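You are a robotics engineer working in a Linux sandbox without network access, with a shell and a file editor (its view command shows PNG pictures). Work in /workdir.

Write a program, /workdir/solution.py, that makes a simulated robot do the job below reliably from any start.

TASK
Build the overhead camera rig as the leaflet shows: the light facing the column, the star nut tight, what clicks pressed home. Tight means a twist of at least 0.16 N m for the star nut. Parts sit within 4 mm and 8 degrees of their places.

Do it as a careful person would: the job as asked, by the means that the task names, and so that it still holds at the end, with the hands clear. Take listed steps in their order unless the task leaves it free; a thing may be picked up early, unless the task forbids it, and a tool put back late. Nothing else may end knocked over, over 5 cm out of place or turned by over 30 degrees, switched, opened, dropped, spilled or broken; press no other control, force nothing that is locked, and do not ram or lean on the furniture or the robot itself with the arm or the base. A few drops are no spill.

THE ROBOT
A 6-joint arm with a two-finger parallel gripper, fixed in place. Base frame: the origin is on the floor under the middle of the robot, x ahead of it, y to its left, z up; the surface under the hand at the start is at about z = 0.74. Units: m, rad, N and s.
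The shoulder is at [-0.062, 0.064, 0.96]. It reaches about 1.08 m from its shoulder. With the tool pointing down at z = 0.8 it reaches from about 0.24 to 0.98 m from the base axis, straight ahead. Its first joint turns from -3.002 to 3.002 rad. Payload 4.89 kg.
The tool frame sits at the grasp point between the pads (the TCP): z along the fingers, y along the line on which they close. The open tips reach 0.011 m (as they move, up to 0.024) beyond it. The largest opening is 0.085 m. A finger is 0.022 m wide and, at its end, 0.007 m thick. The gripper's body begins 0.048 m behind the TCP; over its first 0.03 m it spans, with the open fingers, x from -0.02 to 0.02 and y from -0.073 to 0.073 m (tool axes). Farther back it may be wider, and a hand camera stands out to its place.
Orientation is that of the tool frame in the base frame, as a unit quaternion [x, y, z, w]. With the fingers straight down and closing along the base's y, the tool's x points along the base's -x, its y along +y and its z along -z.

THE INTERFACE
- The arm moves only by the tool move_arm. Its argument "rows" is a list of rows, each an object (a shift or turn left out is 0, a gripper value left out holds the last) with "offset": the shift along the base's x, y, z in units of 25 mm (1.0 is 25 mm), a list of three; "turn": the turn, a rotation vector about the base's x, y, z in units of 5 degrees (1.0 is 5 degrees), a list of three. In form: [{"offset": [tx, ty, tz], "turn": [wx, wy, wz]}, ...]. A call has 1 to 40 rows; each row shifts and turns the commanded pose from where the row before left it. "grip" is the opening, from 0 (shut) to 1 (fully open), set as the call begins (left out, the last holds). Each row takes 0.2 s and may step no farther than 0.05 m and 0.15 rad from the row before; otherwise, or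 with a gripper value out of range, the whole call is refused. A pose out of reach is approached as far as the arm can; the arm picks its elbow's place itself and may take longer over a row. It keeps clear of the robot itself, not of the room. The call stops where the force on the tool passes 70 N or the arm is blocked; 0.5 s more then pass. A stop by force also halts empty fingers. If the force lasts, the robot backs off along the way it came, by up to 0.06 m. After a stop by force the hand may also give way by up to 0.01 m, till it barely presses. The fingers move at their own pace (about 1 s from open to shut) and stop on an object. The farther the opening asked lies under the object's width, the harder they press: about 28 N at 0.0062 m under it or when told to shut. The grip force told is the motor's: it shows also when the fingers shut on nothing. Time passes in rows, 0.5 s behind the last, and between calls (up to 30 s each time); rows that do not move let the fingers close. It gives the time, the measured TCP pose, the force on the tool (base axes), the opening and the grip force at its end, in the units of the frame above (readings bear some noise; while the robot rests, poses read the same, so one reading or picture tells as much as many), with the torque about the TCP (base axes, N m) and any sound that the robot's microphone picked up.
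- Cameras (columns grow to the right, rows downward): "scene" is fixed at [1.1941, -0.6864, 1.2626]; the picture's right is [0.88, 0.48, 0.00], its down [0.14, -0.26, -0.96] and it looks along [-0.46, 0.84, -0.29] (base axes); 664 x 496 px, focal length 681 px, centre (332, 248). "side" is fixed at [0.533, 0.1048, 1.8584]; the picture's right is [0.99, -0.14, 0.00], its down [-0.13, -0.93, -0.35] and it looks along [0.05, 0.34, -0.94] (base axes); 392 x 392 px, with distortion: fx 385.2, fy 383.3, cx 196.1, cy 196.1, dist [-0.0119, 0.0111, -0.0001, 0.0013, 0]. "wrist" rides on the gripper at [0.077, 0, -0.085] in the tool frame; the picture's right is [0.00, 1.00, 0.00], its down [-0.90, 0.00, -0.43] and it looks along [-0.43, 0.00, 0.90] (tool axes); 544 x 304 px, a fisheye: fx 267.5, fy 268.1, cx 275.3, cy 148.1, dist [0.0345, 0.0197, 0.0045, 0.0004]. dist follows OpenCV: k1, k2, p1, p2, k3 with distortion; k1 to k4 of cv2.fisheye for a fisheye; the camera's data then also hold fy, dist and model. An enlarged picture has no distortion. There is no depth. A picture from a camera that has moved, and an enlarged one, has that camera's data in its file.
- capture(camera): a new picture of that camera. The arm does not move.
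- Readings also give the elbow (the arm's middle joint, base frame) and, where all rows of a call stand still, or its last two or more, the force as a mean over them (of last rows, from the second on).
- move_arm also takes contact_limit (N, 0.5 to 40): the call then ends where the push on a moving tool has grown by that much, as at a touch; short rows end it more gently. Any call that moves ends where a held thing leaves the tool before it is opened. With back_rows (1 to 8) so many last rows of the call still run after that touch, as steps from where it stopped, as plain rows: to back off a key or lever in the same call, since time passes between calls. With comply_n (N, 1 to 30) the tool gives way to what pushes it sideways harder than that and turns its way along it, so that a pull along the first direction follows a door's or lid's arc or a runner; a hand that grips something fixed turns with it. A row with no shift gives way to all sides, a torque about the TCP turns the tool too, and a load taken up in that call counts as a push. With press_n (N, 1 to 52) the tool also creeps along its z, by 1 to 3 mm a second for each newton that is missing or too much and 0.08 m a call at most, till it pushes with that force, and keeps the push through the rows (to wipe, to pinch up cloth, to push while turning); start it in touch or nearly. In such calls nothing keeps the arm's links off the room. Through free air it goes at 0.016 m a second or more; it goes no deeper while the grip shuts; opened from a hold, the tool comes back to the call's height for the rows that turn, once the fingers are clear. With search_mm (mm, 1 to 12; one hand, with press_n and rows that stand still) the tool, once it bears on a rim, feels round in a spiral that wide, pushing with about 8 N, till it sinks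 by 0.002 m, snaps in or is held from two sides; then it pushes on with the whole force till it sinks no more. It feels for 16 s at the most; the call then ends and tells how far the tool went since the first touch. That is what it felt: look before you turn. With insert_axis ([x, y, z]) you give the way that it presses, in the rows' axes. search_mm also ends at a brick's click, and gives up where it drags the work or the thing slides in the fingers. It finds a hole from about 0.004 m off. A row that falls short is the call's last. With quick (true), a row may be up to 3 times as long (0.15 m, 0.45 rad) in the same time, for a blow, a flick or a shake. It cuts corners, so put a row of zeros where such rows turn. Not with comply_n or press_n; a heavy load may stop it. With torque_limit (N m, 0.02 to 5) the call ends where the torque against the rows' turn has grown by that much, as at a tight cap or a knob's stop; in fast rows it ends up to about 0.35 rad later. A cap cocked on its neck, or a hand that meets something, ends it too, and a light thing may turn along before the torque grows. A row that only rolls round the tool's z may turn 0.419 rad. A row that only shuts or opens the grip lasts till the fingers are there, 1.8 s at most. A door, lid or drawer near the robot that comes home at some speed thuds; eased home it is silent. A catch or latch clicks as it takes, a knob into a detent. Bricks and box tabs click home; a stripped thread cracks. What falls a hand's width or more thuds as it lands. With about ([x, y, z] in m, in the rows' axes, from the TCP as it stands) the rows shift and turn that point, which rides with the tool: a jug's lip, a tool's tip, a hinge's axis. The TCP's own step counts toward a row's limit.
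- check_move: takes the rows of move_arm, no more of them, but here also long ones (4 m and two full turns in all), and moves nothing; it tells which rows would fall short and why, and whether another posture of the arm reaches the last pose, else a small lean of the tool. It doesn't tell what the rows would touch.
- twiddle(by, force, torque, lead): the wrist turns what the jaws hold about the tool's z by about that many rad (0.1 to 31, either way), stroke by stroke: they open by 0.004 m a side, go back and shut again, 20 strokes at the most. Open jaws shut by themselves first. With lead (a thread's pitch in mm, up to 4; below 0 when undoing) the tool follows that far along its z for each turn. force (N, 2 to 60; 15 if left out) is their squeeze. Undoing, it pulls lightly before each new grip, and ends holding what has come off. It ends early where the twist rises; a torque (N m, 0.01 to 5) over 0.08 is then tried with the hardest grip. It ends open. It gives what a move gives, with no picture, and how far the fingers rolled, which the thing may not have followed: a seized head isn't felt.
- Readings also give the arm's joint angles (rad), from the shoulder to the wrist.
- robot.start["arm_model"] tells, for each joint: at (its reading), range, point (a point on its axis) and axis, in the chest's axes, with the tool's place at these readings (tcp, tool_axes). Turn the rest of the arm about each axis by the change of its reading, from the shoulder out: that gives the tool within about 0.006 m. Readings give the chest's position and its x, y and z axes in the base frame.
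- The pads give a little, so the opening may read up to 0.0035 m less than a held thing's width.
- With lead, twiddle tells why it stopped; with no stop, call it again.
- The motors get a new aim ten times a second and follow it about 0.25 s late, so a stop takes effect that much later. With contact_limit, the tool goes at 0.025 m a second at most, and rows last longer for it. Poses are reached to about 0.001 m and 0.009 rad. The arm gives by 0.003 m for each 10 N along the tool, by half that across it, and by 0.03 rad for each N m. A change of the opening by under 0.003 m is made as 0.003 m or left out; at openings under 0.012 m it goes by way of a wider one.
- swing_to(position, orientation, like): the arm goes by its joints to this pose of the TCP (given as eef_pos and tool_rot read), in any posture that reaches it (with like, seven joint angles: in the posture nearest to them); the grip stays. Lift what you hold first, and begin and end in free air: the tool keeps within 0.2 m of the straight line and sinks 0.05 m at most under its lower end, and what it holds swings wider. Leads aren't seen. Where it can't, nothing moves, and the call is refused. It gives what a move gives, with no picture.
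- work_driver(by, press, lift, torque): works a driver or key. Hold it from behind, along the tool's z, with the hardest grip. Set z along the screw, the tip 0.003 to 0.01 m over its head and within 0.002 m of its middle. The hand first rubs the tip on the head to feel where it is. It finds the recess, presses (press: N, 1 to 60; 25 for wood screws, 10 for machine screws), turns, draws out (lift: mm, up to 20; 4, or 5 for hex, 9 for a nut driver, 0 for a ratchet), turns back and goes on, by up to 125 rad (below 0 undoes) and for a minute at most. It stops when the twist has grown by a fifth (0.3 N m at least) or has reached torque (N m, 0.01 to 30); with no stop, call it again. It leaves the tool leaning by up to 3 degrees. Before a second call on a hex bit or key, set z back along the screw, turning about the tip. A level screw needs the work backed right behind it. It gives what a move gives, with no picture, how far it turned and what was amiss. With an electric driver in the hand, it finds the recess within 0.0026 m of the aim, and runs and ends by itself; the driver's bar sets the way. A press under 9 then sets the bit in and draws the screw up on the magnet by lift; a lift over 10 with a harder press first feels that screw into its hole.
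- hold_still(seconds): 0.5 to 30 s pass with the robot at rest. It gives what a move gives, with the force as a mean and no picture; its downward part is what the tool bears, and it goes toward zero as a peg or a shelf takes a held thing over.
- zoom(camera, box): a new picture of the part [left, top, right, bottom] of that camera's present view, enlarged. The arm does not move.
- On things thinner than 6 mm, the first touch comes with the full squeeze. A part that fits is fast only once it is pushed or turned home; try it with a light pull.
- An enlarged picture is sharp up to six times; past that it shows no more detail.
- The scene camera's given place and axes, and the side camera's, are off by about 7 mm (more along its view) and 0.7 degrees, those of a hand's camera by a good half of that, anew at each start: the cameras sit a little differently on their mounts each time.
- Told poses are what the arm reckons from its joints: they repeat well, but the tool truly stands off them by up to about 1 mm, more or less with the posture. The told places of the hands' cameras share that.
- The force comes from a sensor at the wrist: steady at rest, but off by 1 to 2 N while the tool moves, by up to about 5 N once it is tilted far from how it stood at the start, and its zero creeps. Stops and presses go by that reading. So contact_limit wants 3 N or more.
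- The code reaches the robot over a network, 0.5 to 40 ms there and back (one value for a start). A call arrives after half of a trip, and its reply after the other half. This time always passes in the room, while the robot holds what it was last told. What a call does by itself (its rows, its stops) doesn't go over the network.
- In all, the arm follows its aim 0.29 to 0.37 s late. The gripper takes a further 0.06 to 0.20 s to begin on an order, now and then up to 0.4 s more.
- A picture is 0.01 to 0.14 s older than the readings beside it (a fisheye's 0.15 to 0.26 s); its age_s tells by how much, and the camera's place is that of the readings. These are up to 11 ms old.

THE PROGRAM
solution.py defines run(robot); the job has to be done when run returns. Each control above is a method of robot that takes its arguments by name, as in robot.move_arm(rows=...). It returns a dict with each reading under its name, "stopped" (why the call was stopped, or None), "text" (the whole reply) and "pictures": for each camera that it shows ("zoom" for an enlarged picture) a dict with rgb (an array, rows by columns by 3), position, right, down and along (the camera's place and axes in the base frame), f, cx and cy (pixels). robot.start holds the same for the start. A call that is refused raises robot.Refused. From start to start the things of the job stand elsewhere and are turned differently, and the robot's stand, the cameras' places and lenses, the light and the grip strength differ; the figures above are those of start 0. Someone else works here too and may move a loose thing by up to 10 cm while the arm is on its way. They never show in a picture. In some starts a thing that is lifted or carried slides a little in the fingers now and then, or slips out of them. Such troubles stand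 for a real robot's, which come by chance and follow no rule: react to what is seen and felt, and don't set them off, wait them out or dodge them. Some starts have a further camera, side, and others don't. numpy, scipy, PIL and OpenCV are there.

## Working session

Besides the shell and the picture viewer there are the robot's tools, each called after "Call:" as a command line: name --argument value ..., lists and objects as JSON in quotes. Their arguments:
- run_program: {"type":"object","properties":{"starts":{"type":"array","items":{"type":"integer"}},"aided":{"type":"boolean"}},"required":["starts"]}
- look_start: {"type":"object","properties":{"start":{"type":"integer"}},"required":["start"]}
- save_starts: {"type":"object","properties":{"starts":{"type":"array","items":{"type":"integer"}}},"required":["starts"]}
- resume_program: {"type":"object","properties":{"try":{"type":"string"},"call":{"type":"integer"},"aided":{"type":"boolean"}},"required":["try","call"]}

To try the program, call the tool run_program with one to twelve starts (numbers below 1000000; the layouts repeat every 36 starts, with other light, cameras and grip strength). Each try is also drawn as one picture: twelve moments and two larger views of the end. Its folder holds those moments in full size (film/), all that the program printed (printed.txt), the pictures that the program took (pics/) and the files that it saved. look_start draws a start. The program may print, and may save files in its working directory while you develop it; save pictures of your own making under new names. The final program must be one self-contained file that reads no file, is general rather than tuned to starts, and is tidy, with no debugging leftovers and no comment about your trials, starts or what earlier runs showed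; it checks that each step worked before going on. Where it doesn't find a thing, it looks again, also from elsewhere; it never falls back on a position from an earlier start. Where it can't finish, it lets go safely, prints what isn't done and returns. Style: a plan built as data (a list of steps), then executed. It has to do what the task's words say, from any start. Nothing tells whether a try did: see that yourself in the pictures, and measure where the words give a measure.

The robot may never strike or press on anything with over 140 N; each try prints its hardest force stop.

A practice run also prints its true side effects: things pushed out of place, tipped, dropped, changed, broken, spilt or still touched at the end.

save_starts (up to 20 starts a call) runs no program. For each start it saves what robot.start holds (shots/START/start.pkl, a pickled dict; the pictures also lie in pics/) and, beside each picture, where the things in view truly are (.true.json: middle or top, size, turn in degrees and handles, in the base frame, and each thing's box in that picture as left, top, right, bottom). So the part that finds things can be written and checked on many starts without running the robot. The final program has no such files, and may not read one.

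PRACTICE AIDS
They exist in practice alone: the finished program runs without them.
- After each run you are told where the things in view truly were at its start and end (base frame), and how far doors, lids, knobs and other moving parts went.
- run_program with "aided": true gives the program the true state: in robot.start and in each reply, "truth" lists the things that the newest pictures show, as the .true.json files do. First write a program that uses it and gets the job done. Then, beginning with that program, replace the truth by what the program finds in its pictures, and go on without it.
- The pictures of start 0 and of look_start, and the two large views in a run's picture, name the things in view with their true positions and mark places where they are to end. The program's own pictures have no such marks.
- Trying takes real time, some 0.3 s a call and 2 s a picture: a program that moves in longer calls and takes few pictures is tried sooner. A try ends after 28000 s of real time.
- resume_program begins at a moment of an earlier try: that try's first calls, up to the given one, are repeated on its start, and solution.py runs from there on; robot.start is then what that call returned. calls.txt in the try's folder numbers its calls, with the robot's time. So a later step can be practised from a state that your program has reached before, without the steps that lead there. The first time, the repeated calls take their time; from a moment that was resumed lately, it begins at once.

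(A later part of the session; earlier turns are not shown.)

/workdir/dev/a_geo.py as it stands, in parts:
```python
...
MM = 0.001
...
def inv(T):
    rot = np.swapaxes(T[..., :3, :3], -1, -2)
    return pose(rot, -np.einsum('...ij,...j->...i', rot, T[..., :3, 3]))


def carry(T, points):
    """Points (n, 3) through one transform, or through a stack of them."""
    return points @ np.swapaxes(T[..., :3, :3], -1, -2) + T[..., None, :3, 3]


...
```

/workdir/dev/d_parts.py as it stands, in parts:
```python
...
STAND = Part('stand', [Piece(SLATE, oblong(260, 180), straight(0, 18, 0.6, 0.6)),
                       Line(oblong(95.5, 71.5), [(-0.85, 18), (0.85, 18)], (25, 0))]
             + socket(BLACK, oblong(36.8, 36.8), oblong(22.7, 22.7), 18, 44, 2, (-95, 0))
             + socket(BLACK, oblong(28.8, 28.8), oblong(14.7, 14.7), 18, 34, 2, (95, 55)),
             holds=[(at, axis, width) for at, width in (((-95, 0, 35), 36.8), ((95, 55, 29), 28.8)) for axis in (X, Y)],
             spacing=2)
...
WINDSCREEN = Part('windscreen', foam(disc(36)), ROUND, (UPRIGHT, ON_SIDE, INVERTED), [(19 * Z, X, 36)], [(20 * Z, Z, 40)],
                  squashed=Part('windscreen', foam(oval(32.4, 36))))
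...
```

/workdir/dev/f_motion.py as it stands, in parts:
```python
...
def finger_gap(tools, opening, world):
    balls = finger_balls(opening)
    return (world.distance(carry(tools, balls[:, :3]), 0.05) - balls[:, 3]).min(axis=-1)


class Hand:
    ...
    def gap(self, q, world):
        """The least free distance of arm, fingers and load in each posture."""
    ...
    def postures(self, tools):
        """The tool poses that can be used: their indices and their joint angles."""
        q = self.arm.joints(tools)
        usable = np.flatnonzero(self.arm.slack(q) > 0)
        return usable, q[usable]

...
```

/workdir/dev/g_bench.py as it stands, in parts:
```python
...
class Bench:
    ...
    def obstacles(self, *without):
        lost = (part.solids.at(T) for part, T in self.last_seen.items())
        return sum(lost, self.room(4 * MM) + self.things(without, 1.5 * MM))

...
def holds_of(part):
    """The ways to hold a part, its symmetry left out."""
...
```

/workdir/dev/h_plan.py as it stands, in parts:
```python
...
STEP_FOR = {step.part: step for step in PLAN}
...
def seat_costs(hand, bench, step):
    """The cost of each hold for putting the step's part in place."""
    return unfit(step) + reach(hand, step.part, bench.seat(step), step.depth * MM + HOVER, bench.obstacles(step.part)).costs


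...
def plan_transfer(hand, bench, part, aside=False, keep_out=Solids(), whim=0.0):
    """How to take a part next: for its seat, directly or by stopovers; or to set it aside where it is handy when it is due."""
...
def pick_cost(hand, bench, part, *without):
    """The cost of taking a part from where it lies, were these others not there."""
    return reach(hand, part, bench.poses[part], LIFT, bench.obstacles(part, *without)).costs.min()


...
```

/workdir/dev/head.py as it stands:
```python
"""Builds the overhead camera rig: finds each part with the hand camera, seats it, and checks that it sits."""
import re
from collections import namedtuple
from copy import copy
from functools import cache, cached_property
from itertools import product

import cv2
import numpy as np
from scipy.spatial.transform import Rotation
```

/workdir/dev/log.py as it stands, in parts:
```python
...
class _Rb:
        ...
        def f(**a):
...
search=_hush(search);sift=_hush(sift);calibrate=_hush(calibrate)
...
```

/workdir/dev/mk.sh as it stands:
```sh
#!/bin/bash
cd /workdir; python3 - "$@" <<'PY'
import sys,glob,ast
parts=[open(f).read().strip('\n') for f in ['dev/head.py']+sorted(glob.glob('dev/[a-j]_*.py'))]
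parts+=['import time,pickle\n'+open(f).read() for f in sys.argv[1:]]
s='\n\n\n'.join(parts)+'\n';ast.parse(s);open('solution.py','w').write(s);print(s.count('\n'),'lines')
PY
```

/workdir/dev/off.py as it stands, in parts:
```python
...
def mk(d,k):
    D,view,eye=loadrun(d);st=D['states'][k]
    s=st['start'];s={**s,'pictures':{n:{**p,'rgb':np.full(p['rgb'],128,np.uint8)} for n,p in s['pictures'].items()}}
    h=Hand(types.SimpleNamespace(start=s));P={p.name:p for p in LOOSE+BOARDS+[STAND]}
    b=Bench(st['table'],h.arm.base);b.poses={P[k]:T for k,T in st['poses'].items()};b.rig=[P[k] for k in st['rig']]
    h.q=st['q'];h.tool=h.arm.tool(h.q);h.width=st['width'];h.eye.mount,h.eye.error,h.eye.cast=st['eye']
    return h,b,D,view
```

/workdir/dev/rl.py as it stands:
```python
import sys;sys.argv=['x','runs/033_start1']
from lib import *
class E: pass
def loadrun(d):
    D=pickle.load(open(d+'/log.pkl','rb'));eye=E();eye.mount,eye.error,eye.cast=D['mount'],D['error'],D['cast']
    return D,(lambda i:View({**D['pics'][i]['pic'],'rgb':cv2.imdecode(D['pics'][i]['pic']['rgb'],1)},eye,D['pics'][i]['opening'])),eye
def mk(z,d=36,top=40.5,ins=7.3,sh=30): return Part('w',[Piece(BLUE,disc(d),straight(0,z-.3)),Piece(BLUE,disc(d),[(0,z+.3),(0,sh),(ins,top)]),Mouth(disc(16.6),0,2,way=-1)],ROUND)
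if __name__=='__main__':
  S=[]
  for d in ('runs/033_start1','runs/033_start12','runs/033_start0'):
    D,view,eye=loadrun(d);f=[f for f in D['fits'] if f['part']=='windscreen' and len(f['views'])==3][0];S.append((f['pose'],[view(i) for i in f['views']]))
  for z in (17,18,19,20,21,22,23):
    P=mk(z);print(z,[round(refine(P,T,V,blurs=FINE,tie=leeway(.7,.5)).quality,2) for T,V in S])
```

```bash
cd /workdir; cat dev/ln.sh dev/log.py dev/off.py dev/rs.py dev/sh.py; grep -n "WINDSCREEN\|windscreen" runs/042_start44/log.txt | head -20
```

```text
#!/bin/bash
# ln.sh run_dir from_line to_line
sed -n "$2,$3p" $1/log.txt | sed 's/|* *hardest press.*//' | grep -v "'rows': 1, 'grip'\|> measure_seat\|measure_seat True\|> sits" | grep -v "\(swing_to\|hold_still\|move_arm {'rows': [0-9]*\(, 'contact_limit': \(8\|15\|6\)\)\?}\).* w [0-9.]* [0-9.]* *$" | sed "s/move_arm //; s/  */ /g; s/\[ /[/g; s/ \]/]/g; s/'//g; s/rows: //; s/stopped in row \([0-9]*\): the \(force\|torque\).*was asked/STOP\1/; s/stopped in row \([0-9]*\): the torque grew by the amount asked/TSTOP\1/; s/contact_limit/cl/; s/\.0* / /g; s/, /,/g; s/ M \[[^]]*\]//" | cut -c1-${W:-200}

_sw=[0];_LOG=[];_PICS=[];_FITS=[];_T=[0];_TRUTH={}
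def _say(*a): _LOG.append(f'{_T[0]:6.1f} '+' '.join(str(x) for x in a))
np.set_printoptions(precision=2,suppress=True,linewidth=200)
_fu=Scout.follow_up
def _follow(self,base,views):
    g=self.bench.poses[base];_quiet[0]+=1
    try: r=_fu(self,base,views)
    finally: _quiet[0]-=1
    T=self.bench.poses[base];f=refine(base,T,views,self.bench.hiders(base),FINE[-1:],leeway(.01,.01))
    _say('   follow',base.name,r,(base.middle(T)-base.middle(g))/MM);return r
Scout.follow_up=_follow
class _Rb:
    def __init__(s,r): s.r=r;s.Refused=r.Refused;s.start=r.start;s.n=0
    def __getattr__(s,k):
        def f(**a):
            try: r=getattr(s.r,k)(**a)
            except s.r.Refused as e: _say('   REFUSED',k,str(e)[:200],_B[0].hand.q,np.delete(a.get('like',[0]*7),2));raise
            s.n+=1;_T[0]=r.get('time_s',_T[0])
            for t in r.get('truth') or []: _TRUTH[t['name']]=t
            extra=[l for l in r.get('text','').split('\n') if l.split(':')[0] not in('time_s','eef_pos','tool_rot','wrist_force','mean force','ft_torque','width','gripper_force','joint angles','elbow','chest position','chest axes','stopped') and not l.startswith(('joints allow','hardest press')) and not l.startswith('stopped in')]
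            if k=='zoom' and 'heard' in r['text']: _say('   zoom heard')
            extra=[l for l in extra if not l.startswith('stops so far')]
            if k not in('zoom','capture') and (extra or r['stopped'] or (k not in('swing_to','hold_still') and not _sw[0])):
                _say(f'   #{s.n}',k,{x:(np.round(v,3).tolist() if x!='rows' else len(v)) for x,v in a.items() if x not in('like','orientation','position','insert_axis')},np.array(r['eef_pos'])*1000,'F',np.array(r['wrist_force']),'M',r['ft_torque'],'w',r['width'],r['gripper_force'],(r['stopped'] or '').split('; the comm')[0],' | '.join(extra)[:300])
            return r
        return f
_view_init=View.__init__
def _vi(self,picture,eye,opening):
    _view_init(self,picture,eye,opening);self.id=len(_PICS)
    _PICS.append(dict(pic={**picture,'rgb':cv2.imencode('.png',picture['rgb'])[1]},opening=opening,t=_T[0],truth=dict(_TRUTH)))
View.__init__=_vi
_refine=refine;_quiet=[0]
def refine(part,guess,views,hiders=Solids(),*a,**k):
    f=_refine(part,guess,views,hiders,*a,**k)
    if not _quiet[0]:
        d=f.pose@inv(guess)
        _say('  fit',len(_FITS),part.name,[v.id for v in views],f'q={f.quality:.2f} n={f.shown:.0f} moved',(part.middle(f.pose)-part.middle(guess))/MM,np.degrees(rotvec(d[:3,:3])),'at',part.middle(f.pose)/MM,f'tilt {np.degrees(angle_between(f.pose[:3,2],Z)):.1f}')
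        _FITS.append(dict(part=part.name,guess=guess,pose=f.pose,views=[v.id for v in views],q=f.quality,hiders=(hiders.poses,hiders.halves,hiders.rounds),error=views[0].eye.error))
    return f
def _hush(fn):
    def g(*a,**k):
        _quiet[0]+=1
        try: return fn(*a,**k)
        finally: _quiet[0]-=1
    return g
search=_hush(search);sift=_hush(sift);calibrate=_hush(calibrate)
def _trace(cls,name):
    fn=getattr(cls,name)
    def g(self,*a,**k):
        x=a[0] if a else None;x=getattr(x,'part',x)
        _say('>',name,getattr(x,'name',''),f'#{_R[0].n}')
        try: r=fn(self,*a,**k)
        except Setback as e: _say('! Setback in',name,e);raise
        if name in('sits','measure_seat'): _say('  ',name,r,*([np.array(self.misfit(a[0],self.bench.poses[a[0].part]))*(1e3,1e3,57.3,57.3)] if name=='sits' else []))
        elif name=='identify': _say('   poses',{p.name[:4]:(p.middle(T)/MM).round().astype(int).tolist() for p,T in self.poses.items()})
        elif name in('lower','press'): _say('   height',round(self.height(a[0])/MM,1),self.hand.clicks,self.hand.pops)
        return r
    setattr(cls,name,g)
for _n in 'free_early drag leave take set_down line_up lower press tamp secure screw set_aside clear_for advance review'.split(): _trace(Builder,_n)
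for _n in 'explore look_around locate measure_stand measure_seat sits'.split(): _trace(Scout,_n)
_pt=plan_transfer
def plan_transfer(hand,bench,part,*a,**k):
    r=_pt(hand,bench,part,*a,**k)
    _say('   transfer',part.name,round(r.cost,2),'w',r.width,'z',r.hold[:3,2],'at',r.hold[:3,3]/MM,'stop',None if r.stopover is None else ((inv(bench.table)@r.stopover)[:3,3]/MM,r.stopover[2,:3]));return r
_ps=plan_shift
def plan_shift(hand,bench,u,w):
    r=_ps(hand,bench,u,w)
    if r: d=inv(bench.table)@r.way[-1];e=inv(bench.table)@bench.poses[STAND];_say('   shift',e[:2,3]/MM,np.degrees(np.arctan2(e[1,0],e[0,0])).round(),'->',d[:2,3]/MM,np.degrees(np.arctan2(d[1,0],d[0,0])).round(),[p.name for p in r.blockers])
    return r
_lv=light_vote
def light_vote(*a): r=_lv(*a);_say('   light vote',round(r,2));return r
_cl=Scout.check_load
def _check(self,*a):
    g=self.hand.load.grip;_quiet[0]+=1
    try: v=_cl(self,*a)
    finally: _quiet[0]-=1
    h=self.hand;refine(h.load.part,h.tool@h.load.grip,[v],self.bench.hiders(),FINE[-1:],leeway(.01,.01))
    _say('   load',round(h.pull,1),'N moved',(h.load.part.middle(h.load.grip)-h.load.part.middle(g))/MM,np.degrees(rotvec(h.load.grip[:3,:3]@g[:3,:3].T)));return v
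Scout.check_load=_check
_trace(Bench,'identify')
_swing=Hand.swing
def _sg(self,q):
    _sw[0]=1
    try: r=_swing(self,q)
    finally: _sw[0]=0
    if not r: _say('   SHORT',self.q,q)
    return r
Hand.swing=_sg
_run=run;_R=[];_B=[]
_binit=Builder.__init__
def _bi(self,robot): _B.append(self);_binit(self,robot)
Builder.__init__=_bi
_STATES=[];_STATE=None
_PARTS={p.name:p for p in LOOSE+BOARDS+[STAND]}
_pr=Builder.proceed
def _proceed(b):
    h=b.hand;st=b.__dict__.get('_restore',1) and _STATE
    if st:
        b._restore=0;P=_PARTS;b.bench.table=st['table'];b.bench.poses={P[k]:T for k,T in st['poses'].items()};b.bench.rig=[P[k] for k in st['rig']];b.fast={P[k] for k in st['fast']}
        b.planned_for=st['planned'];h.load=st['load'] and Load(P[st['load'][0]],*st['load'][1:]);h.clicks,h.pops=st['clicks'];h.eye.mount,h.eye.error,h.eye.cast=st['eye'];h.rest();h.idle=st['idle'];h.rng.bit_generator.state=st['rng'];_R[0].n=st['call']+1
    _STATES.append(dict(call=_R[0].n,t=_T[0],table=b.bench.table,poses={p.name:T for p,T in b.bench.poses.items()},rig=[p.name for p in b.bench.rig],fast=[p.name for p in b.fast],planned=b.planned_for,
        load=h.load and (h.load.part.name,*h.load[1:]),clicks=(h.clicks,h.pops),eye=(h.eye.mount,h.eye.error,h.eye.cast),idle=h.idle,rng=h.rng.bit_generator.state,q=h.q,width=h.width,
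        start={**_R[0].start,'pictures':{k:{**p,'rgb':p['rgb'].shape} for k,p in _R[0].start['pictures'].items()}}))
    _say('= state',len(_STATES)-1,'call',_R[0].n)
    try: return _pr(b)
    except Setback: raise
    except Exception:
        import traceback;print(traceback.format_exc()[-700:]);_say('! CRASH',traceback.format_exc());raise
Builder.proceed=_proceed
def run(robot):
    import traceback
    _R.append(_Rb(robot))
    if _STATE:
        s=_STATE['start'];_R[0].start={**s,'pictures':{k:{**p,'rgb':np.full(p['rgb'],128,np.uint8)} for k,p in s['pictures'].items()}}
    try: _run(_R[0])
    except SystemExit: pass
    except Exception: print(traceback.format_exc()[-900:])
    finally:
        b=_B[0];open('log.txt','w').write('\n'.join(_LOG)+'\n')
        pickle.dump(dict(states=_STATES,pics=_PICS,fits=_FITS,mount=b.hand.eye.mount,error=b.hand.eye.error,cast=b.hand.eye.cast,table=b.bench.table,poses={p.name:T for p,T in b.bench.poses.items()},start={k:v for k,v in _R[0].start.items() if k!='pictures'}),open('log.pkl','wb'))
        print('cpu',round(time.process_time()))
from rl import *
import types
def mk(d,k):
    D,view,eye=loadrun(d);st=D['states'][k]
    s=st['start'];s={**s,'pictures':{n:{**p,'rgb':np.full(p['rgb'],128,np.uint8)} for n,p in s['pictures'].items()}}
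    h=Hand(types.SimpleNamespace(start=s));P={p.name:p for p in LOOSE+BOARDS+[STAND]}
    b=Bench(st['table'],h.arm.base);b.poses={P[k]:T for k,T in st['poses'].items()};b.rig=[P[k] for k in st['rig']]
    h.q=st['q'];h.tool=h.arm.tool(h.q);h.width=st['width'];h.eye.mount,h.eye.error,h.eye.cast=st['eye']
    return h,b,D,view
import sys,pickle,subprocess
d=pickle.load(open(sys.argv[1]+'/log.pkl','rb'))['states'][int(sys.argv[2])]
subprocess.run(['dev/mk.sh','dev/log.py']+sys.argv[3:])
open('solution.py','a').write(f"\n_STATE=pickle.loads({pickle.dumps(d)!r})\n")
print('call',d['call'],d['rig'])
# usage: sh.py run_dir out cols scale item...   item = pID (picture) or fID (fit, all its views) or fID:k
from lib import *
d=sys.argv[1];D=pickle.load(open(d+'/log.pkl','rb'))
class E: pass
eye=E();eye.mount,eye.error,eye.cast=D['mount'],D['error'],D['cast']
PART={p.name:p for p in LOOSE+BOARDS+[STAND,TABLE]}
def view(i):
    P=D['pics'][i];return View({**P['pic'],'rgb':cv2.imdecode(P['pic']['rgb'],1)},eye,P['opening'])
if __name__=='__main__':
    ims=[]
    for it in sys.argv[4:]:
        if it[0]=='p': ids,items=[int(it[1:])],[]
        else:
            f=D['fits'][int(it[1:].split(':')[0])];ids=f['views'] if ':' not in it else [f['views'][int(it.split(':')[1])]];items=[(PART[f['part']],f['pose'])]
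        for i in ids:
            im=overlay(view(i),items).copy();cv2.putText(im,f'{it} p{i} t={D["pics"][i]["t"]:.0f}',(5,22),0,0.7,(255,0,255),2);ims.append(Image.fromarray(im))
    mont(ims,'/tmp/m.png',int(sys.argv[2]),float(sys.argv[3]))
54:2094.0    transfer windscreen 0.34 w 0.036000000000000004 z [ 0.  0. -1.] at [ 0.    0.   31.77] stop None
143:2263.5 > advance windscreen #1175
144:2263.5 > measure_seat windscreen #1175
149:2274.0 > locate windscreen #1181
150:2287.0   fit 34 windscreen [37, 38] q=0.55 n=280 moved [ 0.82 -0.54  1.09] [-2.83 -1.64  5.62] at [647.79 257.24 767.44] tilt 0.2
151:2287.0   fit 35 windscreen [37, 38] q=0.50 n=278 moved [ 0.05 -0.08  0.1 ] [-0.07  0.05 -0.26] at [647.85 257.16 767.52] tilt 0.2
152:2287.0    transfer windscreen 0.41 w 0.036000000000000004 z [ 0.  0. -1.] at [ 0.    0.   31.77] stop None
153:2287.0 > take windscreen #1188
155:2296.0   fit 36 windscreen [37, 38, 39] q=0.51 n=417 moved [-0.03  0.21 -0.05] [0.11 0.07 0.59] at [647.82 257.37 767.47] tilt 0.0
156:2296.0   fit 37 windscreen [39] q=0.47 n=138 moved [0.03 0.07 0.01] [ 0.42 -0.1   0.44] at [647.85 257.45 767.48] tilt 0.4
165:2322.9   fit 38 windscreen [40] q=0.36 n=83 moved [ 0. -0. -0.] [ 0.  0. -0.] at [647.46 255.42 791.3 ] tilt 0.2
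167:2322.9 > line_up windscreen #1215
169:2334.2   fit 39 windscreen [41] q=0.40 n=83 moved [ 0. -0. -0.] [ 0.  0. -0.] at [ 456.55  401.84 1021.32] tilt 2.1
174:2336.3 > lower windscreen #1223
177:2341.3   fit 41 windscreen [42] q=0.37 n=80 moved [-0. -0.  0.] [ 0. -0.  0.] at [ 457.45  403.15 1006.08] tilt 6.1
181:2345.0   fit 42 windscreen [43] q=0.34 n=77 moved [ 0. -0.  0.] [ 0.  0. -0.] at [ 458.06  405.22 1006.38] tilt 16.1
185:2349.3   fit 43 windscreen [44] q=0.33 n=89 moved [-0. -0.  0.] [ 0. -0.  0.] at [ 458.19  408.66 1005.68] tilt 26.3
189:2354.4   fit 44 windscreen [45] q=0.39 n=60 moved [-0. -0.  0.] [ 0. -0. -0.] at [458.61 414.51 999.44] tilt 30.3
194:2358.3 > tamp windscreen #1241
205:2386.7 > sits windscreen #1258
```

```bash
cd /workdir; sed -n 143,225p runs/042_start44/log.txt | sed 's/|* *hardest press.*//' | sed "s/move_arm //; s/  */ /g; s/\[ /[/g; s/'//g" | cut -c1-230; python3 dev/sh.py runs/042_start44 3 0.75 f38 f39 f40 f41 f42 p39
```

```text
2263.5 > advance windscreen #1175
2263.5 > measure_seat windscreen #1175
2274.0 follow boom True [0.08 -0.42 -0.08]
2274.0 fit 33 microphone [35, 36] q=0.50 n=259 moved [-0. 0. 0.] [-0. 0. -0.] at [457.56 400.18 961.52] tilt 1.7
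2274.0 follow microphone True [-1.01 0.31 -0.42]
2274.0 measure_seat True
2274.0 > locate windscreen #1181
2287.0 fit 34 windscreen [37, 38] q=0.55 n=280 moved [0.82 -0.54 1.09] [-2.83 -1.64 5.62] at [647.79 257.24 767.44] tilt 0.2
2287.0 fit 35 windscreen [37, 38] q=0.50 n=278 moved [0.05 -0.08 0.1 ] [-0.07 0.05 -0.26] at [647.85 257.16 767.52] tilt 0.2
2287.0 transfer windscreen 0.41 w 0.036000000000000004 z [0. 0. -1.] at [0. 0. 31.77] stop None
2287.0 > take windscreen #1188
2289.8 #1189 {rows: 1, grip: 0.588} [629.6 192.2 814.3] F [0. 2.8 0.9] M [-0.33, 0.04, 0.01] w 0.05 0.0 
2296.0 fit 36 windscreen [37, 38, 39] q=0.51 n=417 moved [-0.03 0.21 -0.05] [0.11 0.07 0.59] at [647.82 257.37 767.47] tilt 0.0
2296.0 fit 37 windscreen [39] q=0.47 n=138 moved [0.03 0.07 0.01] [0.42 -0.1 0.44] at [647.85 257.45 767.48] tilt 0.4
2297.0 #1194 {rows: 1} [647.8 257.2 819.3] F [0.6 0.3 -1.1] M [-0.04, 0.11, 0.0] w 0.05 0.2 
2299.9 #1195 {rows: 11, contact_limit: 6} [647.9 257.4 778.9] F [0. 0.2 -0.8] M [-0.01, 0.0, 0.01] w 0.05 0.0 
2301.9 #1196 {rows: 1, grip: 0.365} [648. 257.4 779.2] F [-0.1 0.1 -0.8] M [0.0, 0.0, 0.01] w 0.0344 0.2 stopped in row 1: the held thing left the tool 
2308.4 #1202 {rows: 1, grip: 0.494} [648.1 257.5 779.6] F [0. 0.1 -1. ] M [0.0, 0.03, 0.0] w 0.042 0.0 
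2310.1 #1203 {rows: 1, grip: 0.365} [648.1 257.5 779.7] F [0. -0.2 -0.7] M [0.05, 0.03, 0.01] w 0.0344 1.1 stopped in row 1: the held thing left the tool 
2316.6 #1209 {rows: 1, grip: 0.494} [648. 257.4 779.9] F [-0.1 0. -0.8] M [0.01, 0.02, 0.0] w 0.042 0.0 
2317.9 #1210 {rows: 1, grip: 0.365} [648. 257.4 780. ] F [0.2 -0.2 -0.9] M [0.03, 0.04, 0.01] w 0.0304 5.6 
2321.9 #1213 {rows: 6, contact_limit: 15} [647.6 257.2 805.2] F [0. 0.1 -1.8] M [-0.01, 0.02, -0.01] w 0.0304 5.8 
2322.9 fit 38 windscreen [40] q=0.36 n=83 moved [0. -0. -0.] [0. 0. -0.] at [647.46 255.42 791.3 ] tilt 0.2
2322.9 load 0.8 N moved [-1.57 0.79 1.36] [-0. 0.2 28.84]
2322.9 > line_up windscreen #1215
2333.2 #1219 {rows: 2, contact_limit: 8} [455.9 403.7 1035.5] F [0.6 0. -1. ] M [0.0, 0.11, 0.01] w 0.0304 5.7 
2334.2 fit 39 windscreen [41] q=0.40 n=83 moved [0. -0. -0.] [0. 0. -0.] at [456.55 401.84 1021.32] tilt 2.1
2334.2 load 0.4 N moved [0.01 0.1 0.03] [-0.42 -0.21 -0.09]
2334.2 fit 40 microphone [41] q=0.46 n=81 moved [0.55 0.98 0.19] [0.06 0.06 -0. ] at [458.11 401.16 961.71] tilt 1.6
2335.4 #1222 {rows: 1} [455.8 403.8 1029. ] F [0.1 -0.1 -1.3] M [0.02, 0.04, 0.01] w 0.0304 6.3 
2336.3 #1223 {rows: 1} [456.8 403.7 1027.9] F [-0.5 -0.4 -1.3] M [0.06, -0.05, 0.01] w 0.0304 5.9 
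2336.3 > lower windscreen #1223
2339.0 #1224 {rows: 10, contact_limit: 4} [456.7 404. 1020.3] F [-0.7 -0.3 1.1] M [0.0, 0.04, 0.02] w 0.0304 6.2 
2340.3 #1225 {rows: 9, contact_limit: 4} [456.6 403.9 1019.1] F [0. -0.5 -0.7] M [0.06, -0.04, 0.01] w 0.0304 6.0 stopped in row 4: the force on the tool changed by as much as was asked 
2341.3 fit 41 windscreen [42] q=0.37 n=80 moved [-0. -0. 0.] [0. -0. 0.] at [457.45 403.15 1006.08] tilt 6.1
2341.3 load -0.1 N moved [1.22 0.03 -0.68] [0.49 -5.35 -0.07]
2342.7 #1228 {rows: 2, contact_limit: 5} [456.5 404. 1018.8] F [0.1 -0.3 1.1] M [0.03, 0.04, 0.01] w 0.0304 6.8 
2344.0 #1229 {rows: 8, contact_limit: 5} [456.8 404.5 1017. ] F [1.1 -0.2 -2.5] M [0.07, 0.0, 0.01] w 0.0304 5.9 stopped in row 4: the force on the tool changed by as much as was asked 
2345.0 fit 42 windscreen [43] q=0.34 n=77 moved [0. -0. 0.] [0. 0. -0.] at [458.06 405.22 1006.38] tilt 16.1
2345.0 load 0.2 N moved [1.4 0.46 -1.81] [0.18 -10.2 0.06]
2346.6 #1232 {rows: 3, contact_limit: 6} [456.7 404.8 1016.8] F [-1.3 0.2 2.1] M [0.04, -0.04, 0.0] w 0.0304 6.2 
2348.2 #1233 {rows: 8, contact_limit: 6} [456.5 405.2 1010.7] F [1.1 -0.4 -2.8] M [0.06, 0.01, 0.02] w 0.0304 5.0 stopped in row 5: the held thing left the tool 
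2349.3 fit 43 windscreen [44] q=0.33 n=89 moved [-0. -0. 0.] [0. -0. 0.] at [458.19 408.66 1005.68] tilt 26.3
2349.3 load 0.8 N moved [2.6 -0.21 -5.11] [-0.31 -10.22 -0.02]
2351.1 #1236 {rows: 4, contact_limit: 7} [456.4 405.7 1010.4] F [-0.3 0.8 2.5] M [-0.03, 0.01, 0.0] w 0.0304 5.4 
2353.4 #1237 {rows: 8, contact_limit: 7} [456.6 406.2 995.5] F [-1. 1.9 4.8] M [0.02, -0.04, 0.02] w 0.0304 5.5 
2354.4 fit 44 windscreen [45] q=0.39 n=60 moved [-0. -0. 0.] [0. -0. -0.] at [458.61 414.51 999.44] tilt 30.3
2354.4 load -5.5 N moved [4.97 -0.27 -10.59] [-0.32 -4.07 0.04]
2354.4 height 10.5 0 0
2356.4 #1240 {rows: 1, grip: 0.541} [456.7 406.3 995.4] F [-0.3 0. -0.7] M [0.0, -0.01, 0.01] w 0.046 0.2 heard: thud
2358.3 #1241 {rows: 6} [455.4 405.8 1057.7] F [-0.3 -0.3 -1.4] M [0.05, -0.02, -0.02] w 0.046 0.0 
2358.3 > tamp windscreen #1241
2359.9 #1242 {rows: 1, grip: 0.0} [455.4 405.9 1057.8] F [-0.4 -0.4 -1.5] M [0.07, -0.03, -0.02] w 0.0 24.5 
2361.4 #1243 {rows: 4, contact_limit: 8} [457. 406.2 1073.3] F [-0.5 -0.2 -1.5] M [0.03, -0.05, -0.02] w 0.0 23.8 
2367.0 #1245 {rows: 15, contact_limit: 4} [459.8 424.3 1037.7] F [-0.3 0.2 -1. ] M [-0.03, -0.02, 0.01] w 0.0 24.0 
2368.6 #1246 {rows: 4, press_n: 6.0} [459.9 424.3 1026.2] F [-0.3 -0.1 -1.5] M [0.03, -0.02, 0.01] w 0.0 24.8 
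2370.1 #1247 {rows: 4, press_n: 10.0} [459.9 424.2 1009.1] F [0. -0.1 -1.3] M [0.02, 0.02, 0.02] w 0.0 24.7 
2371.6 #1248 {rows: 4, press_n: 14.0} [460.1 424.1 985.6] F [0. 0.3 -0.7] M [-0.04, 0.03, 0.01] w 0.0 24.2 
2373.9 #1249 {rows: 8, press_n: 1.0} [460. 424.1 979.6] F [0. -0.2 -0.8] M [0.04, 0.02, 0.0] w 0.0 24.1 
2375.2 #1250 {rows: 3} [459.6 424.9 1004.7] F [-0.4 0.2 -1.2] M [-0.03, -0.03, -0.01] w 0.0 23.9 
2377.3 #1251 {rows: 1, grip: 1.0} [459.4 424.7 1004.1] F [-0.4 0. -1.5] M [0.0, -0.04, -0.01] w 0.0852 0.0 
2378.8 #1252 {rows: 3, contact_limit: 8} [461.3 424.7 1018.8] F [0.1 0. -1.6] M [0.01, 0.05, -0.01] w 0.0852 0.1 
2386.7 > sits windscreen #1258
2386.7 follow boom True [-2.6 0.59 -0.65]
2386.7 fit 45 microphone [46, 47] q=0.57 n=81 moved [0. -0. 0.] [0. -0. 0.] at [457.29 399.97 959.96] tilt 1.6
2386.7 follow microphone True [-0.82 -1.19 -1.75]
2386.7 fit 46 windscreen [46, 47] q=0.00 n=339 moved [1.54 -1.71 -0.12] [0.45 -0.12 1.24] at [458.1 398.71 989.83] tilt 1.6
2386.7 sits False [2.21 -0.18 0.5 0. ]
2386.7 ! Setback in advance the windscreen does not sit
2386.7 = state 4 call 1258
2386.7 > advance windscreen #1258
2386.7 > measure_seat windscreen #1258
2399.4 follow boom True [1.59 -1.32 1.09]
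2399.4 fit 47 microphone [48, 49] q=0.50 n=127 moved [-0. 0. -0.] [-0. -0. 0.] at [457.06 399.84 961.17] tilt 1.6
2399.4 follow microphone True [-0.22 -0.13 1.21]
2399.4 measure_seat True
2399.4 > locate windscreen #1265
2407.5 fit 48 windscreen [50, 51] q=0.00 n=337 moved [-0.32 -1.32 -4.62] [-3.76 9.12 2.54] at [457.65 397.37 986.43] tilt 8.8
2407.5 fit 49 windscreen [50, 51] q=0.01 n=337 moved [-0.06 -0.29 0.22] [-1.77 0.52 0.29] at [457.4 389.49 976.34] tilt 31.4
2407.5 > look_around #1271
2411.2 #1273 {rows: 1, grip: 1.0} [382.1 361.9 1099.9] F [0. -0.1 -1.3] M [0.02, 0.03, -0.02] w 0.0852 0.1 
2443.5 fit 50 stand [52, 53, 54, 55, 56, 57, 58] q=0.60 n=948 moved [0.04 -0.12 0.1 ] [-0.1 0.02 -0.02] at [431.73 427.01 761.83] tilt 0.1
2443.5 > identify #1294
```

View /tmp/m.png

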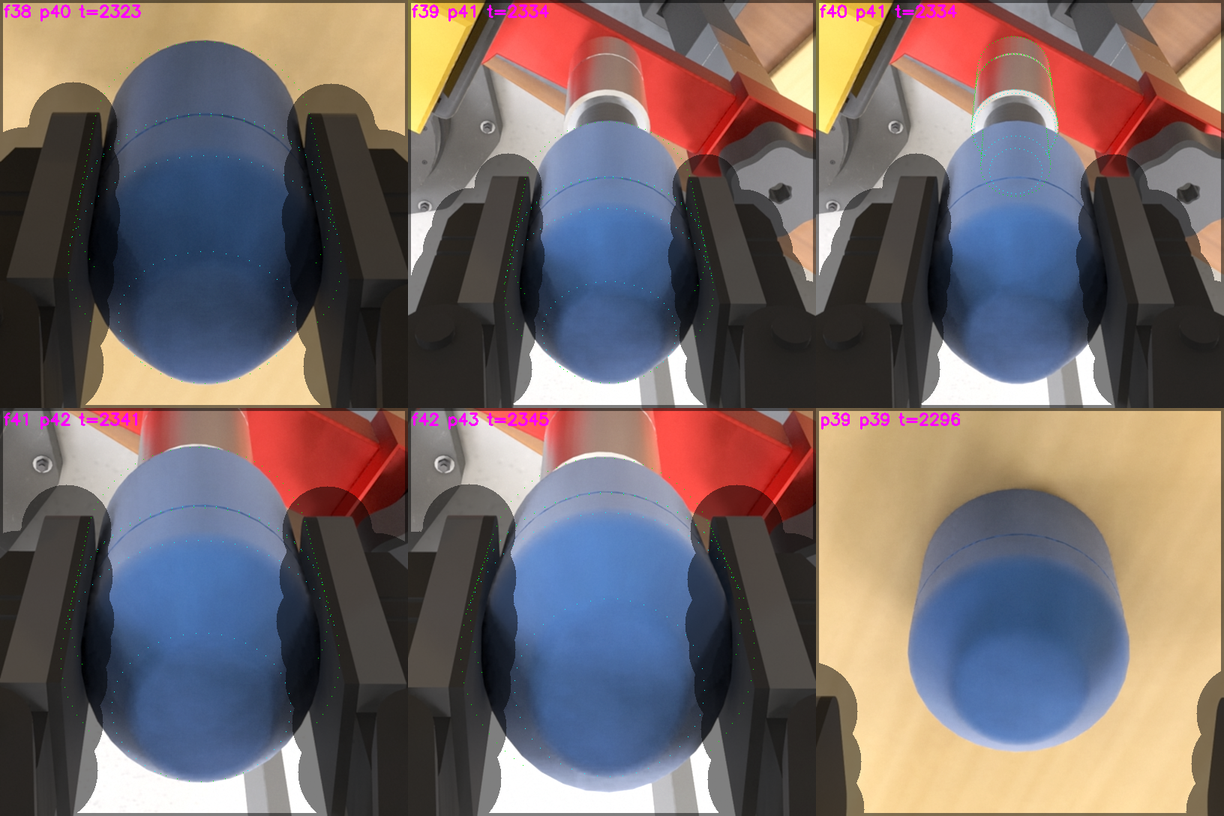

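```bash
cd /workdir; cat > dev/ws.py <<'E'
import sys,re
for d in sys.argv[1:]:
    try: L=open(d+'/log.txt').read().split('\n')
    except: continue
    on=False;out=[]
    for l in L:
        m=re.search(r'> (\w+) (.*?) ?#',l)
        if m and m.group(1) in('take',): 
            on='windscreen' in l
            if on: out.append('\n   take')
        if m and on and m.group(1) in('line_up','lower','set_down','tamp'): out.append(m.group(1)[:4])
        if m and m.group(1) in('sits','tamp'): on=False
        if on:
            m=re.search(r'load (\S+) N moved \[(.*?)\] \[(.*?)\]',l)
            if m:
                a=[float(x) for x in m.group(2).split()];r=[float(x) for x in m.group(3).split()]
                out.append(f'({a[0]:.1f},{a[1]:.1f},{a[2]:.1f};{r[1]:.0f})')
            m=re.search(r'height (\S+) (\S+)',l)
            if m: out.append('h'+m.group(1)+' c'+m.group(2))
            m=re.search(r"'grip': 0\.3\d+.* w (\S+) (\S+)",l)
            if m: out.append(f'w{float(m.group(1))*1000:.1f}/{m.group(2)}')
    print(d[5:],' '.join(out).replace('\n   ','',1))
E
python3 dev/ws.py runs/03[5-9]_* runs/042_*
```

```text
035_start10 take w32.8/2.9 (0.0,-0.0,-0.6;0) line (1.8,-0.2,1.8;-1) lowe (-0.2,-0.2,-0.3;0) h0.8 c0 h0.8 c0 tamp
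035_start13 take w31.9/4.3 (-0.1,-0.1,0.0;-1) line (-0.4,0.5,0.0;-0) lowe (-0.0,-0.2,0.4;1) h0.1 c0 h0.1 c0 tamp
035_start14 take w32.0/3.3 (-1.1,0.1,0.3;0) line (0.2,-0.1,0.1;-0) lowe (3.2,0.2,-2.3;-15) (0.7,-0.4,-2.7;-3) h11.8 c0 h11.8 c0 tamp 
   take w32.0/2.9 (-1.9,0.6,1.8;9) line (-0.2,-0.4,0.5;0) lowe (0.5,0.1,-2.2;-10) h6.0 c0 h6.0 c0 tamp
035_start15 take w32.5/3.0 (0.7,1.0,0.2;2) line (4.4,-0.2,0.8;-3) (-0.1,0.1,-0.0;-0) lowe (0.8,-0.0,-0.5;5) h0.4 c0 h0.4 c0 tamp
035_start2 take w33.2/2.0 (-0.5,-1.1,0.4;-0) line (-0.1,0.0,-0.5;-0) lowe (-0.0,-0.1,0.2;-0) (0.1,-0.2,-0.5;-0) (-0.7,0.2,-0.1;-1) (-8.6,-0.1,-0.9;-5) set_ (0.7,-0.2,0.5;0) 
   take w32.0/3.5 (2.3,-0.9,-0.8;1) line (-0.6,0.6,-0.7;-0) lowe (0.0,0.2,-1.8;15) (0.1,-0.1,-1.8;4) h8.4 c0 h8.4 c0 tamp
035_start5 take w32.4/3.2 (0.3,1.0,-0.7;-0) line (0.2,-0.5,0.2;0) lowe (-0.1,0.2,-0.7;0) h1.8 c0 h1.8 c0 tamp
035_start6 take w32.4/2.9 (-1.0,0.4,0.5;0) line (-0.1,0.3,-0.1;-0) lowe (0.3,-0.2,0.1;1) h0.2 c0 h0.2 c0 tamp
035_start8 take w32.4/2.8 (-0.3,-0.7,0.3;0) line (0.6,-0.0,-0.4;-0) lowe (0.1,0.1,0.2;0) h-0.1 c0 h-0.0 c0 tamp
035_start9 take w32.3/2.6 (-0.3,0.2,0.2;-0) line (0.0,0.2,3.6;-1) lowe (-0.1,0.1,0.1;-0) h0.1 c0 h0.1 c0 tamp
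036_start11 take w32.3/3.5 (0.3,0.6,-0.3;1) line (-0.0,-0.1,-0.3;-0) lowe (-0.0,-0.3,-0.1;-0) h0.2 c0 tamp
036_start12 take w32.4/2.1 (1.9,0.2,-2.0;-1) line (-0.5,0.3,-0.3;0) lowe (3.0,-0.3,-6.1;-6) h9.3 c1
036_start17 take w32.3/2.8 (1.7,-1.3,-1.9;-1) line (0.4,-0.1,0.4;-2) lowe (4.2,-0.2,-6.7;1) h8.9 c1
036_start18 take w31.9/4.7 (-0.4,0.3,0.5;-0) line (-0.2,0.1,0.1;-0) lowe (0.4,-0.0,-0.2;0) (-0.3,-0.0,0.1;-0) h0.1 c0 tamp
036_start19 take w31.9/3.5 (0.2,1.4,-0.7;-0) line (-0.2,0.2,-0.1;0) lowe (0.3,0.0,-1.1;-1) h-0.3 c0 tamp
036_start2 take w32.4/2.8 (0.1,-1.3,-0.0;-0) line (-0.1,0.0,-0.8;0) lowe (-0.2,0.1,-0.1;1) h1.3 c0 tamp
036_start4 take w32.0/3.7 (-0.3,-0.1,-0.1;0) line (0.0,-0.1,0.2;0) lowe (-0.1,-0.0,-1.0;-2) h-0.7 c0 tamp
036_start8 take w32.9/2.4 (0.0,0.8,0.1;-0) line (-0.4,-0.3,-0.3;-0) lowe (-0.4,0.2,-0.0;-0) h-0.1 c0 tamp
037_start10 take w32.4/3.6 (0.0,-0.8,-0.3;0) line (-0.0,-0.7,-0.2;-0) lowe (-0.2,-0.2,0.1;-0) (-0.1,0.1,-0.0;0) h0.3 c0 tamp
037_start15 take w33.5/6.6 (0.9,-0.3,0.3;1) line (0.6,-0.4,-0.4;0) lowe (-2.0,0.2,-0.1;-1) h1.2 c0 tamp
037_start18 take w32.3/2.8 (-0.2,0.5,1.0;1) line (-0.4,0.1,-0.7;-1) lowe (0.0,-0.1,-0.1;-0) h-0.1 c0 tamp
037_start19 take w32.5/3.7 (-0.6,-1.0,0.8;0) line (0.4,0.3,-0.4;-1) lowe (0.3,-0.1,-0.9;-1) h0.3 c0 tamp
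037_start3 take w32.8/2.2 (0.3,-0.5,-0.1;-0) line (-0.2,0.0,-0.4;-0) lowe (0.1,-0.1,0.1;0) h0.8 c0 tamp
037_start4 take w33.6/5.4 (-0.5,-1.9,-0.7;0) line (0.7,0.3,0.1;0) lowe (-0.2,-0.2,-0.2;-0) h-0.0 c0 tamp
037_start5 take w32.8/3.3 (0.4,2.0,-0.7;-0) line (0.1,-0.1,-0.5;-0) lowe (0.0,-0.1,0.3;-0) (0.0,-0.1,-0.4;0) h0.3 c1
037_start7 take w32.4/3.7 (-0.5,0.3,0.1;-0) line (-0.3,0.1,-0.1;-0) lowe (0.6,0.0,-0.4;-1) h-0.1 c0 tamp
038_start37 take w32.4/2.4 (-0.4,0.4,0.0;-0) line (-0.1,0.5,0.2;0) lowe (0.4,-0.2,0.1;-0) h-0.6 c0 tamp
038_start42 take w31.9/3.7 (-0.8,0.0,0.1;0) line (0.4,-0.3,-0.3;0) lowe (-0.4,0.2,0.0;-0) (0.3,0.0,-0.1;0) h0.9 c0 tamp
038_start44 
038_start45 take w33.4/8.2 (-0.2,0.4,-0.2;-0) line (-0.2,-0.6,0.1;-0) lowe (-0.3,0.1,-0.1;0) h-0.2 c0 tamp
038_start49 take w32.4/2.7 (-0.5,1.3,-0.4;-0) line (-0.1,-0.3,-0.1;-0) lowe (-0.1,-0.3,-0.3;-0) h-0.2 c0 tamp
038_start50 take w32.1/3.2 (-0.4,-0.5,-0.2;-0) line (0.3,-0.3,0.1;-0) lowe (0.7,0.2,-4.4;-9) h7.9 c0 tamp
038_start52 take w32.5/3.2 (-0.8,-0.5,-0.2;1) line (0.3,0.4,-0.2;0) lowe (-0.2,0.0,-0.4;1) h0.9 c0 tamp
038_start72 take w32.0/3.2 (-0.4,-0.3,-0.2;-0) line (0.8,0.5,0.1;-0) lowe (-0.4,0.3,-0.0;-1) h-1.1 c0 tamp
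039_start44 
042_start44 take w34.4/0.2 w34.4/1.1 w30.4/5.6 (-1.6,0.8,1.4;0) line (0.0,0.1,0.0;-0) lowe (1.2,0.0,-0.7;-5) (1.4,0.5,-1.8;-10) (2.6,-0.2,-5.1;-10) (5.0,-0.3,-10.6;-4) h10.5 c0 tamp 
   take 
   take
```

```bash
cd /workdir; W=180 dev/ln.sh runs/042_start44 225 330 | grep -v "follow\|fit " | head -50; python3 dev/sh.py runs/042_start44 3 0.75 p76 p77 p55 p56
```

```text
2443.5 > identify #1294
2443.5 poses {stan: [432,427,762],colu: [295,700,748],came: [409,438,937],blac: [504,366,816],silv: [503,365,904],boom: [476,386,944],coun: [556,327,948],star: [503,365,949],batt: 
2467.9 > identify #1303
2467.9 poses {stan: [432,427,762],colu: [295,700,748],came: [408,437,936],blac: [504,366,816],silv: [503,365,904],boom: [476,386,945],coun: [555,326,950],star: [503,365,949],batt: 
2467.9 > look_around #1303
2508.3 > identify #1327
2508.3 poses {stan: [432,427,762],colu: [295,700,748],came: [409,436,936],blac: [505,366,816],silv: [504,365,903],boom: [476,385,945],coun: [556,326,949],star: [503,365,949],batt: 
2552.3 transfer windscreen inf w 0.036000000000000004 z [0 0 -1.] at [0 0 39.77] stop None
2552.3 shift [-10.74 -218.43] -175 -> [-33.43 -245.22] 177 []
2552.3 > take stand #1335
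2581.2 #1345 {24,cl: 35} [456.7 345.2 786.5] F [16.5 1 0.6] w 0.0368 29.4 
2585.1 > measure_stand #1347
2595.5 = state 5 call 1354
2595.5 > advance windscreen #1354
2608.2 > locate windscreen #1361
2631.5 transfer windscreen inf w 0.036000000000000004 z [0 0 -1.] at [0 0 39.77] stop None
2631.5 > clear_for windscreen #1372
2631.5 > drag windscreen #1372
2631.5 ! Setback in advance there is no way to take the windscreen
2631.5 = state 6 call 1372
2631.5 > advance windscreen #1372
2655.5 > locate windscreen #1380
2668.3 transfer windscreen inf w 0.036000000000000004 z [0 0 -1.] at [0 0 39.77] stop None
2668.3 > clear_for windscreen #1387
2668.3 > drag windscreen #1387
2668.3 ! Setback in advance there is no way to take the windscreen
2668.3 = state 7 call 1387
2668.3 > look_around #1387
2713.1 > identify #1411
2713.1 poses {colu: [295,700,748],came: [383,440,935],blac: [468,355,817],silv: [467,355,904],boom: [443,379,944],coun: [513,309,948],star: [467,355,950],batt: [383,441,974],micr: 
2713.1 = state 8 call 1411
2713.1 > advance windscreen #1411
2732.9 > locate windscreen #1417
2745.8 transfer windscreen inf w 0.036000000000000004 z [0 0 -1.] at [0 0 39.77] stop None
2745.8 > clear_for windscreen #1424
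2745.8 > drag windscreen #1424
2745.8 ! Setback in advance there is no way to take the windscreen
2745.8 = state 9 call 1424
2745.8 > advance windscreen #1424
2763.8 > locate windscreen #1431
2790.9 transfer windscreen inf w 0.036000000000000004 z [0 0 -1.] at [0 0 39.77] stop None
2790.9 > clear_for windscreen #1440
2790.9 > drag windscreen #1440
2790.9 ! Setback in advance there is no way to take the windscreen
2790.9 = state 10 call 1440
2790.9 > advance windscreen #1440
```

View /tmp/m.png

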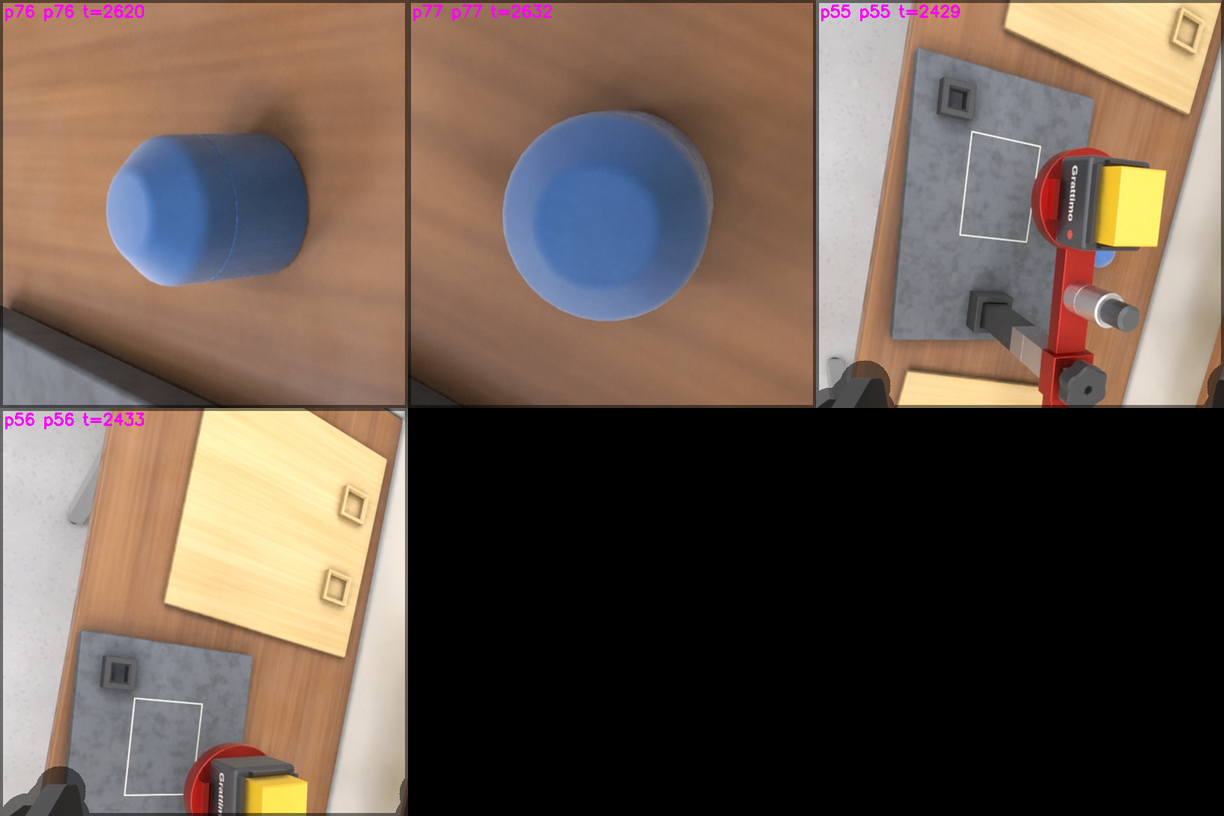

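```bash
cd /workdir; dev/mk.sh; cd dev; cat > q.py <<'E'
from off import *
import time
for k in (4,5,6):
    h,b,D,view=mk('../runs/042_start44',k)
    if k==4: b.poses[WINDSCREEN]=mk('../runs/042_start44',6)[1].poses[WINDSCREEN]
    T=b.poses[WINDSCREEN];print(k,'ws table',(inv(b.table)@T)[:3,3]/MM,'stand',(inv(b.table)@b.poses[STAND])[:3,3]/MM,'base',carry(inv(b.table),h.arm.base[None])/MM)
    print(' pick',pick_cost(h,b,WINDSCREEN),'no rig',pick_cost(h,b,WINDSCREEN,*b.rig[1:]),'final',seat_costs(h,b,STEP_FOR[WINDSCREEN]).min(), plan_transfer(h,b,WINDSCREEN).cost,plan_transfer(h,b,WINDSCREEN,True).cost)
    holds=holds_of(WINDSCREEN);eq=(WINDSCREEN.symmetries[None]@holds.poses[:,None]).reshape(-1,4,4);tools=T@eq;W=np.repeat(holds.widths,24)
    u,q=h.postures(tools);world=b.obstacles(WINDSCREEN)
    g=h.arm.gap(q,world);f=np.array([finger_gap(t,w+6*MM,world) for t,w in zip(tools[u],W[u])])
    m=np.minimum(g,f);o=np.argsort(-m)[:5]
    for i in o: print('   ',round(g[i]/MM,1),round(f[i]/MM,1),(b.table[:3,:3].T@tools[u[i]][:3,2]).round(2),(b.table[:3,:3].T@tools[u[i]][:3,0]).round(2),W[u[i]])
E
python3 q.py
```

```text
2371 lines
4 ws table [  3.52 -94.28  -0.59] stand [ -10.99 -218.64   -0.26] base [[  27.68 -783.64  220.2 ]]
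 pick inf no rig 0.3348998909716623 final 0.05450633603080195 inf inf
    -0.6 5.1 [-0.02  0.87 -0.5 ] [-0.05  0.5   0.87] 0.036000000000000004
    -2.6 4.6 [-0.02  0.87 -0.5 ] [-0.05  0.5   0.87] 0.036000000000000004
    -4.6 2.6 [-0.02  0.87 -0.5 ] [-0.05  0.5   0.87] 0.036000000000000004
    -7.1 1.5 [-0.02  0.87 -0.5 ] [-0.05  0.5   0.87] 0.036000000000000004
    -11.0 -2.5 [-0.96 -0.04 -0.29] [-0.29 -0.01  0.96] 0.036000000000000004
5 ws table [  3.05 -94.73  -0.08] stand [ -29.25 -238.18    0.22] base [[  27.68 -783.64  220.2 ]]
 pick inf no rig 0.2688774777087063 final 0.09932219081820537 inf inf
    -0.8 9.3 [-0.01  0.87 -0.5 ] [-0.01  0.5   0.87] 0.036000000000000004
    -2.1 9.2 [-0.87 -0.   -0.5 ] [-0.5  -0.01  0.87] 0.036000000000000004
    -3.5 7.3 [-0.01  0.87 -0.5 ] [-0.01  0.5   0.87] 0.036000000000000004
    -4.5 14.9 [ 0.23 -0.12 -0.97] [-0.84  0.48 -0.26] 0.036000000000000004
    -4.5 14.9 [ 0.23 -0.12 -0.97] [ 0.84 -0.48  0.26] 0.036000000000000004
6 ws table [  3.52 -94.28  -0.59] stand [ -29.25 -238.18    0.22] base [[  27.68 -783.64  220.2 ]]
 pick inf no rig 0.18732193437624695 final 0.048508894729730447 inf inf
    -0.4 9.0 [-0.85 -0.03 -0.53] [-0.53 -0.02  0.85] 0.036000000000000004
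    -1.1 7.9 [-0.02  0.87 -0.5 ] [-0.05  0.5   0.87] 0.036000000000000004
    -2.3 6.8 [-0.85 -0.03 -0.53] [-0.53 -0.02  0.85] 0.036000000000000004
    -3.2 14.6 [-0.21 -0.07 -0.97] [ 0.93  0.29 -0.22] 0.036000000000000004
    -3.2 14.6 [-0.21 -0.07 -0.97] [-0.93 -0.29  0.22] 0.036000000000000004
```

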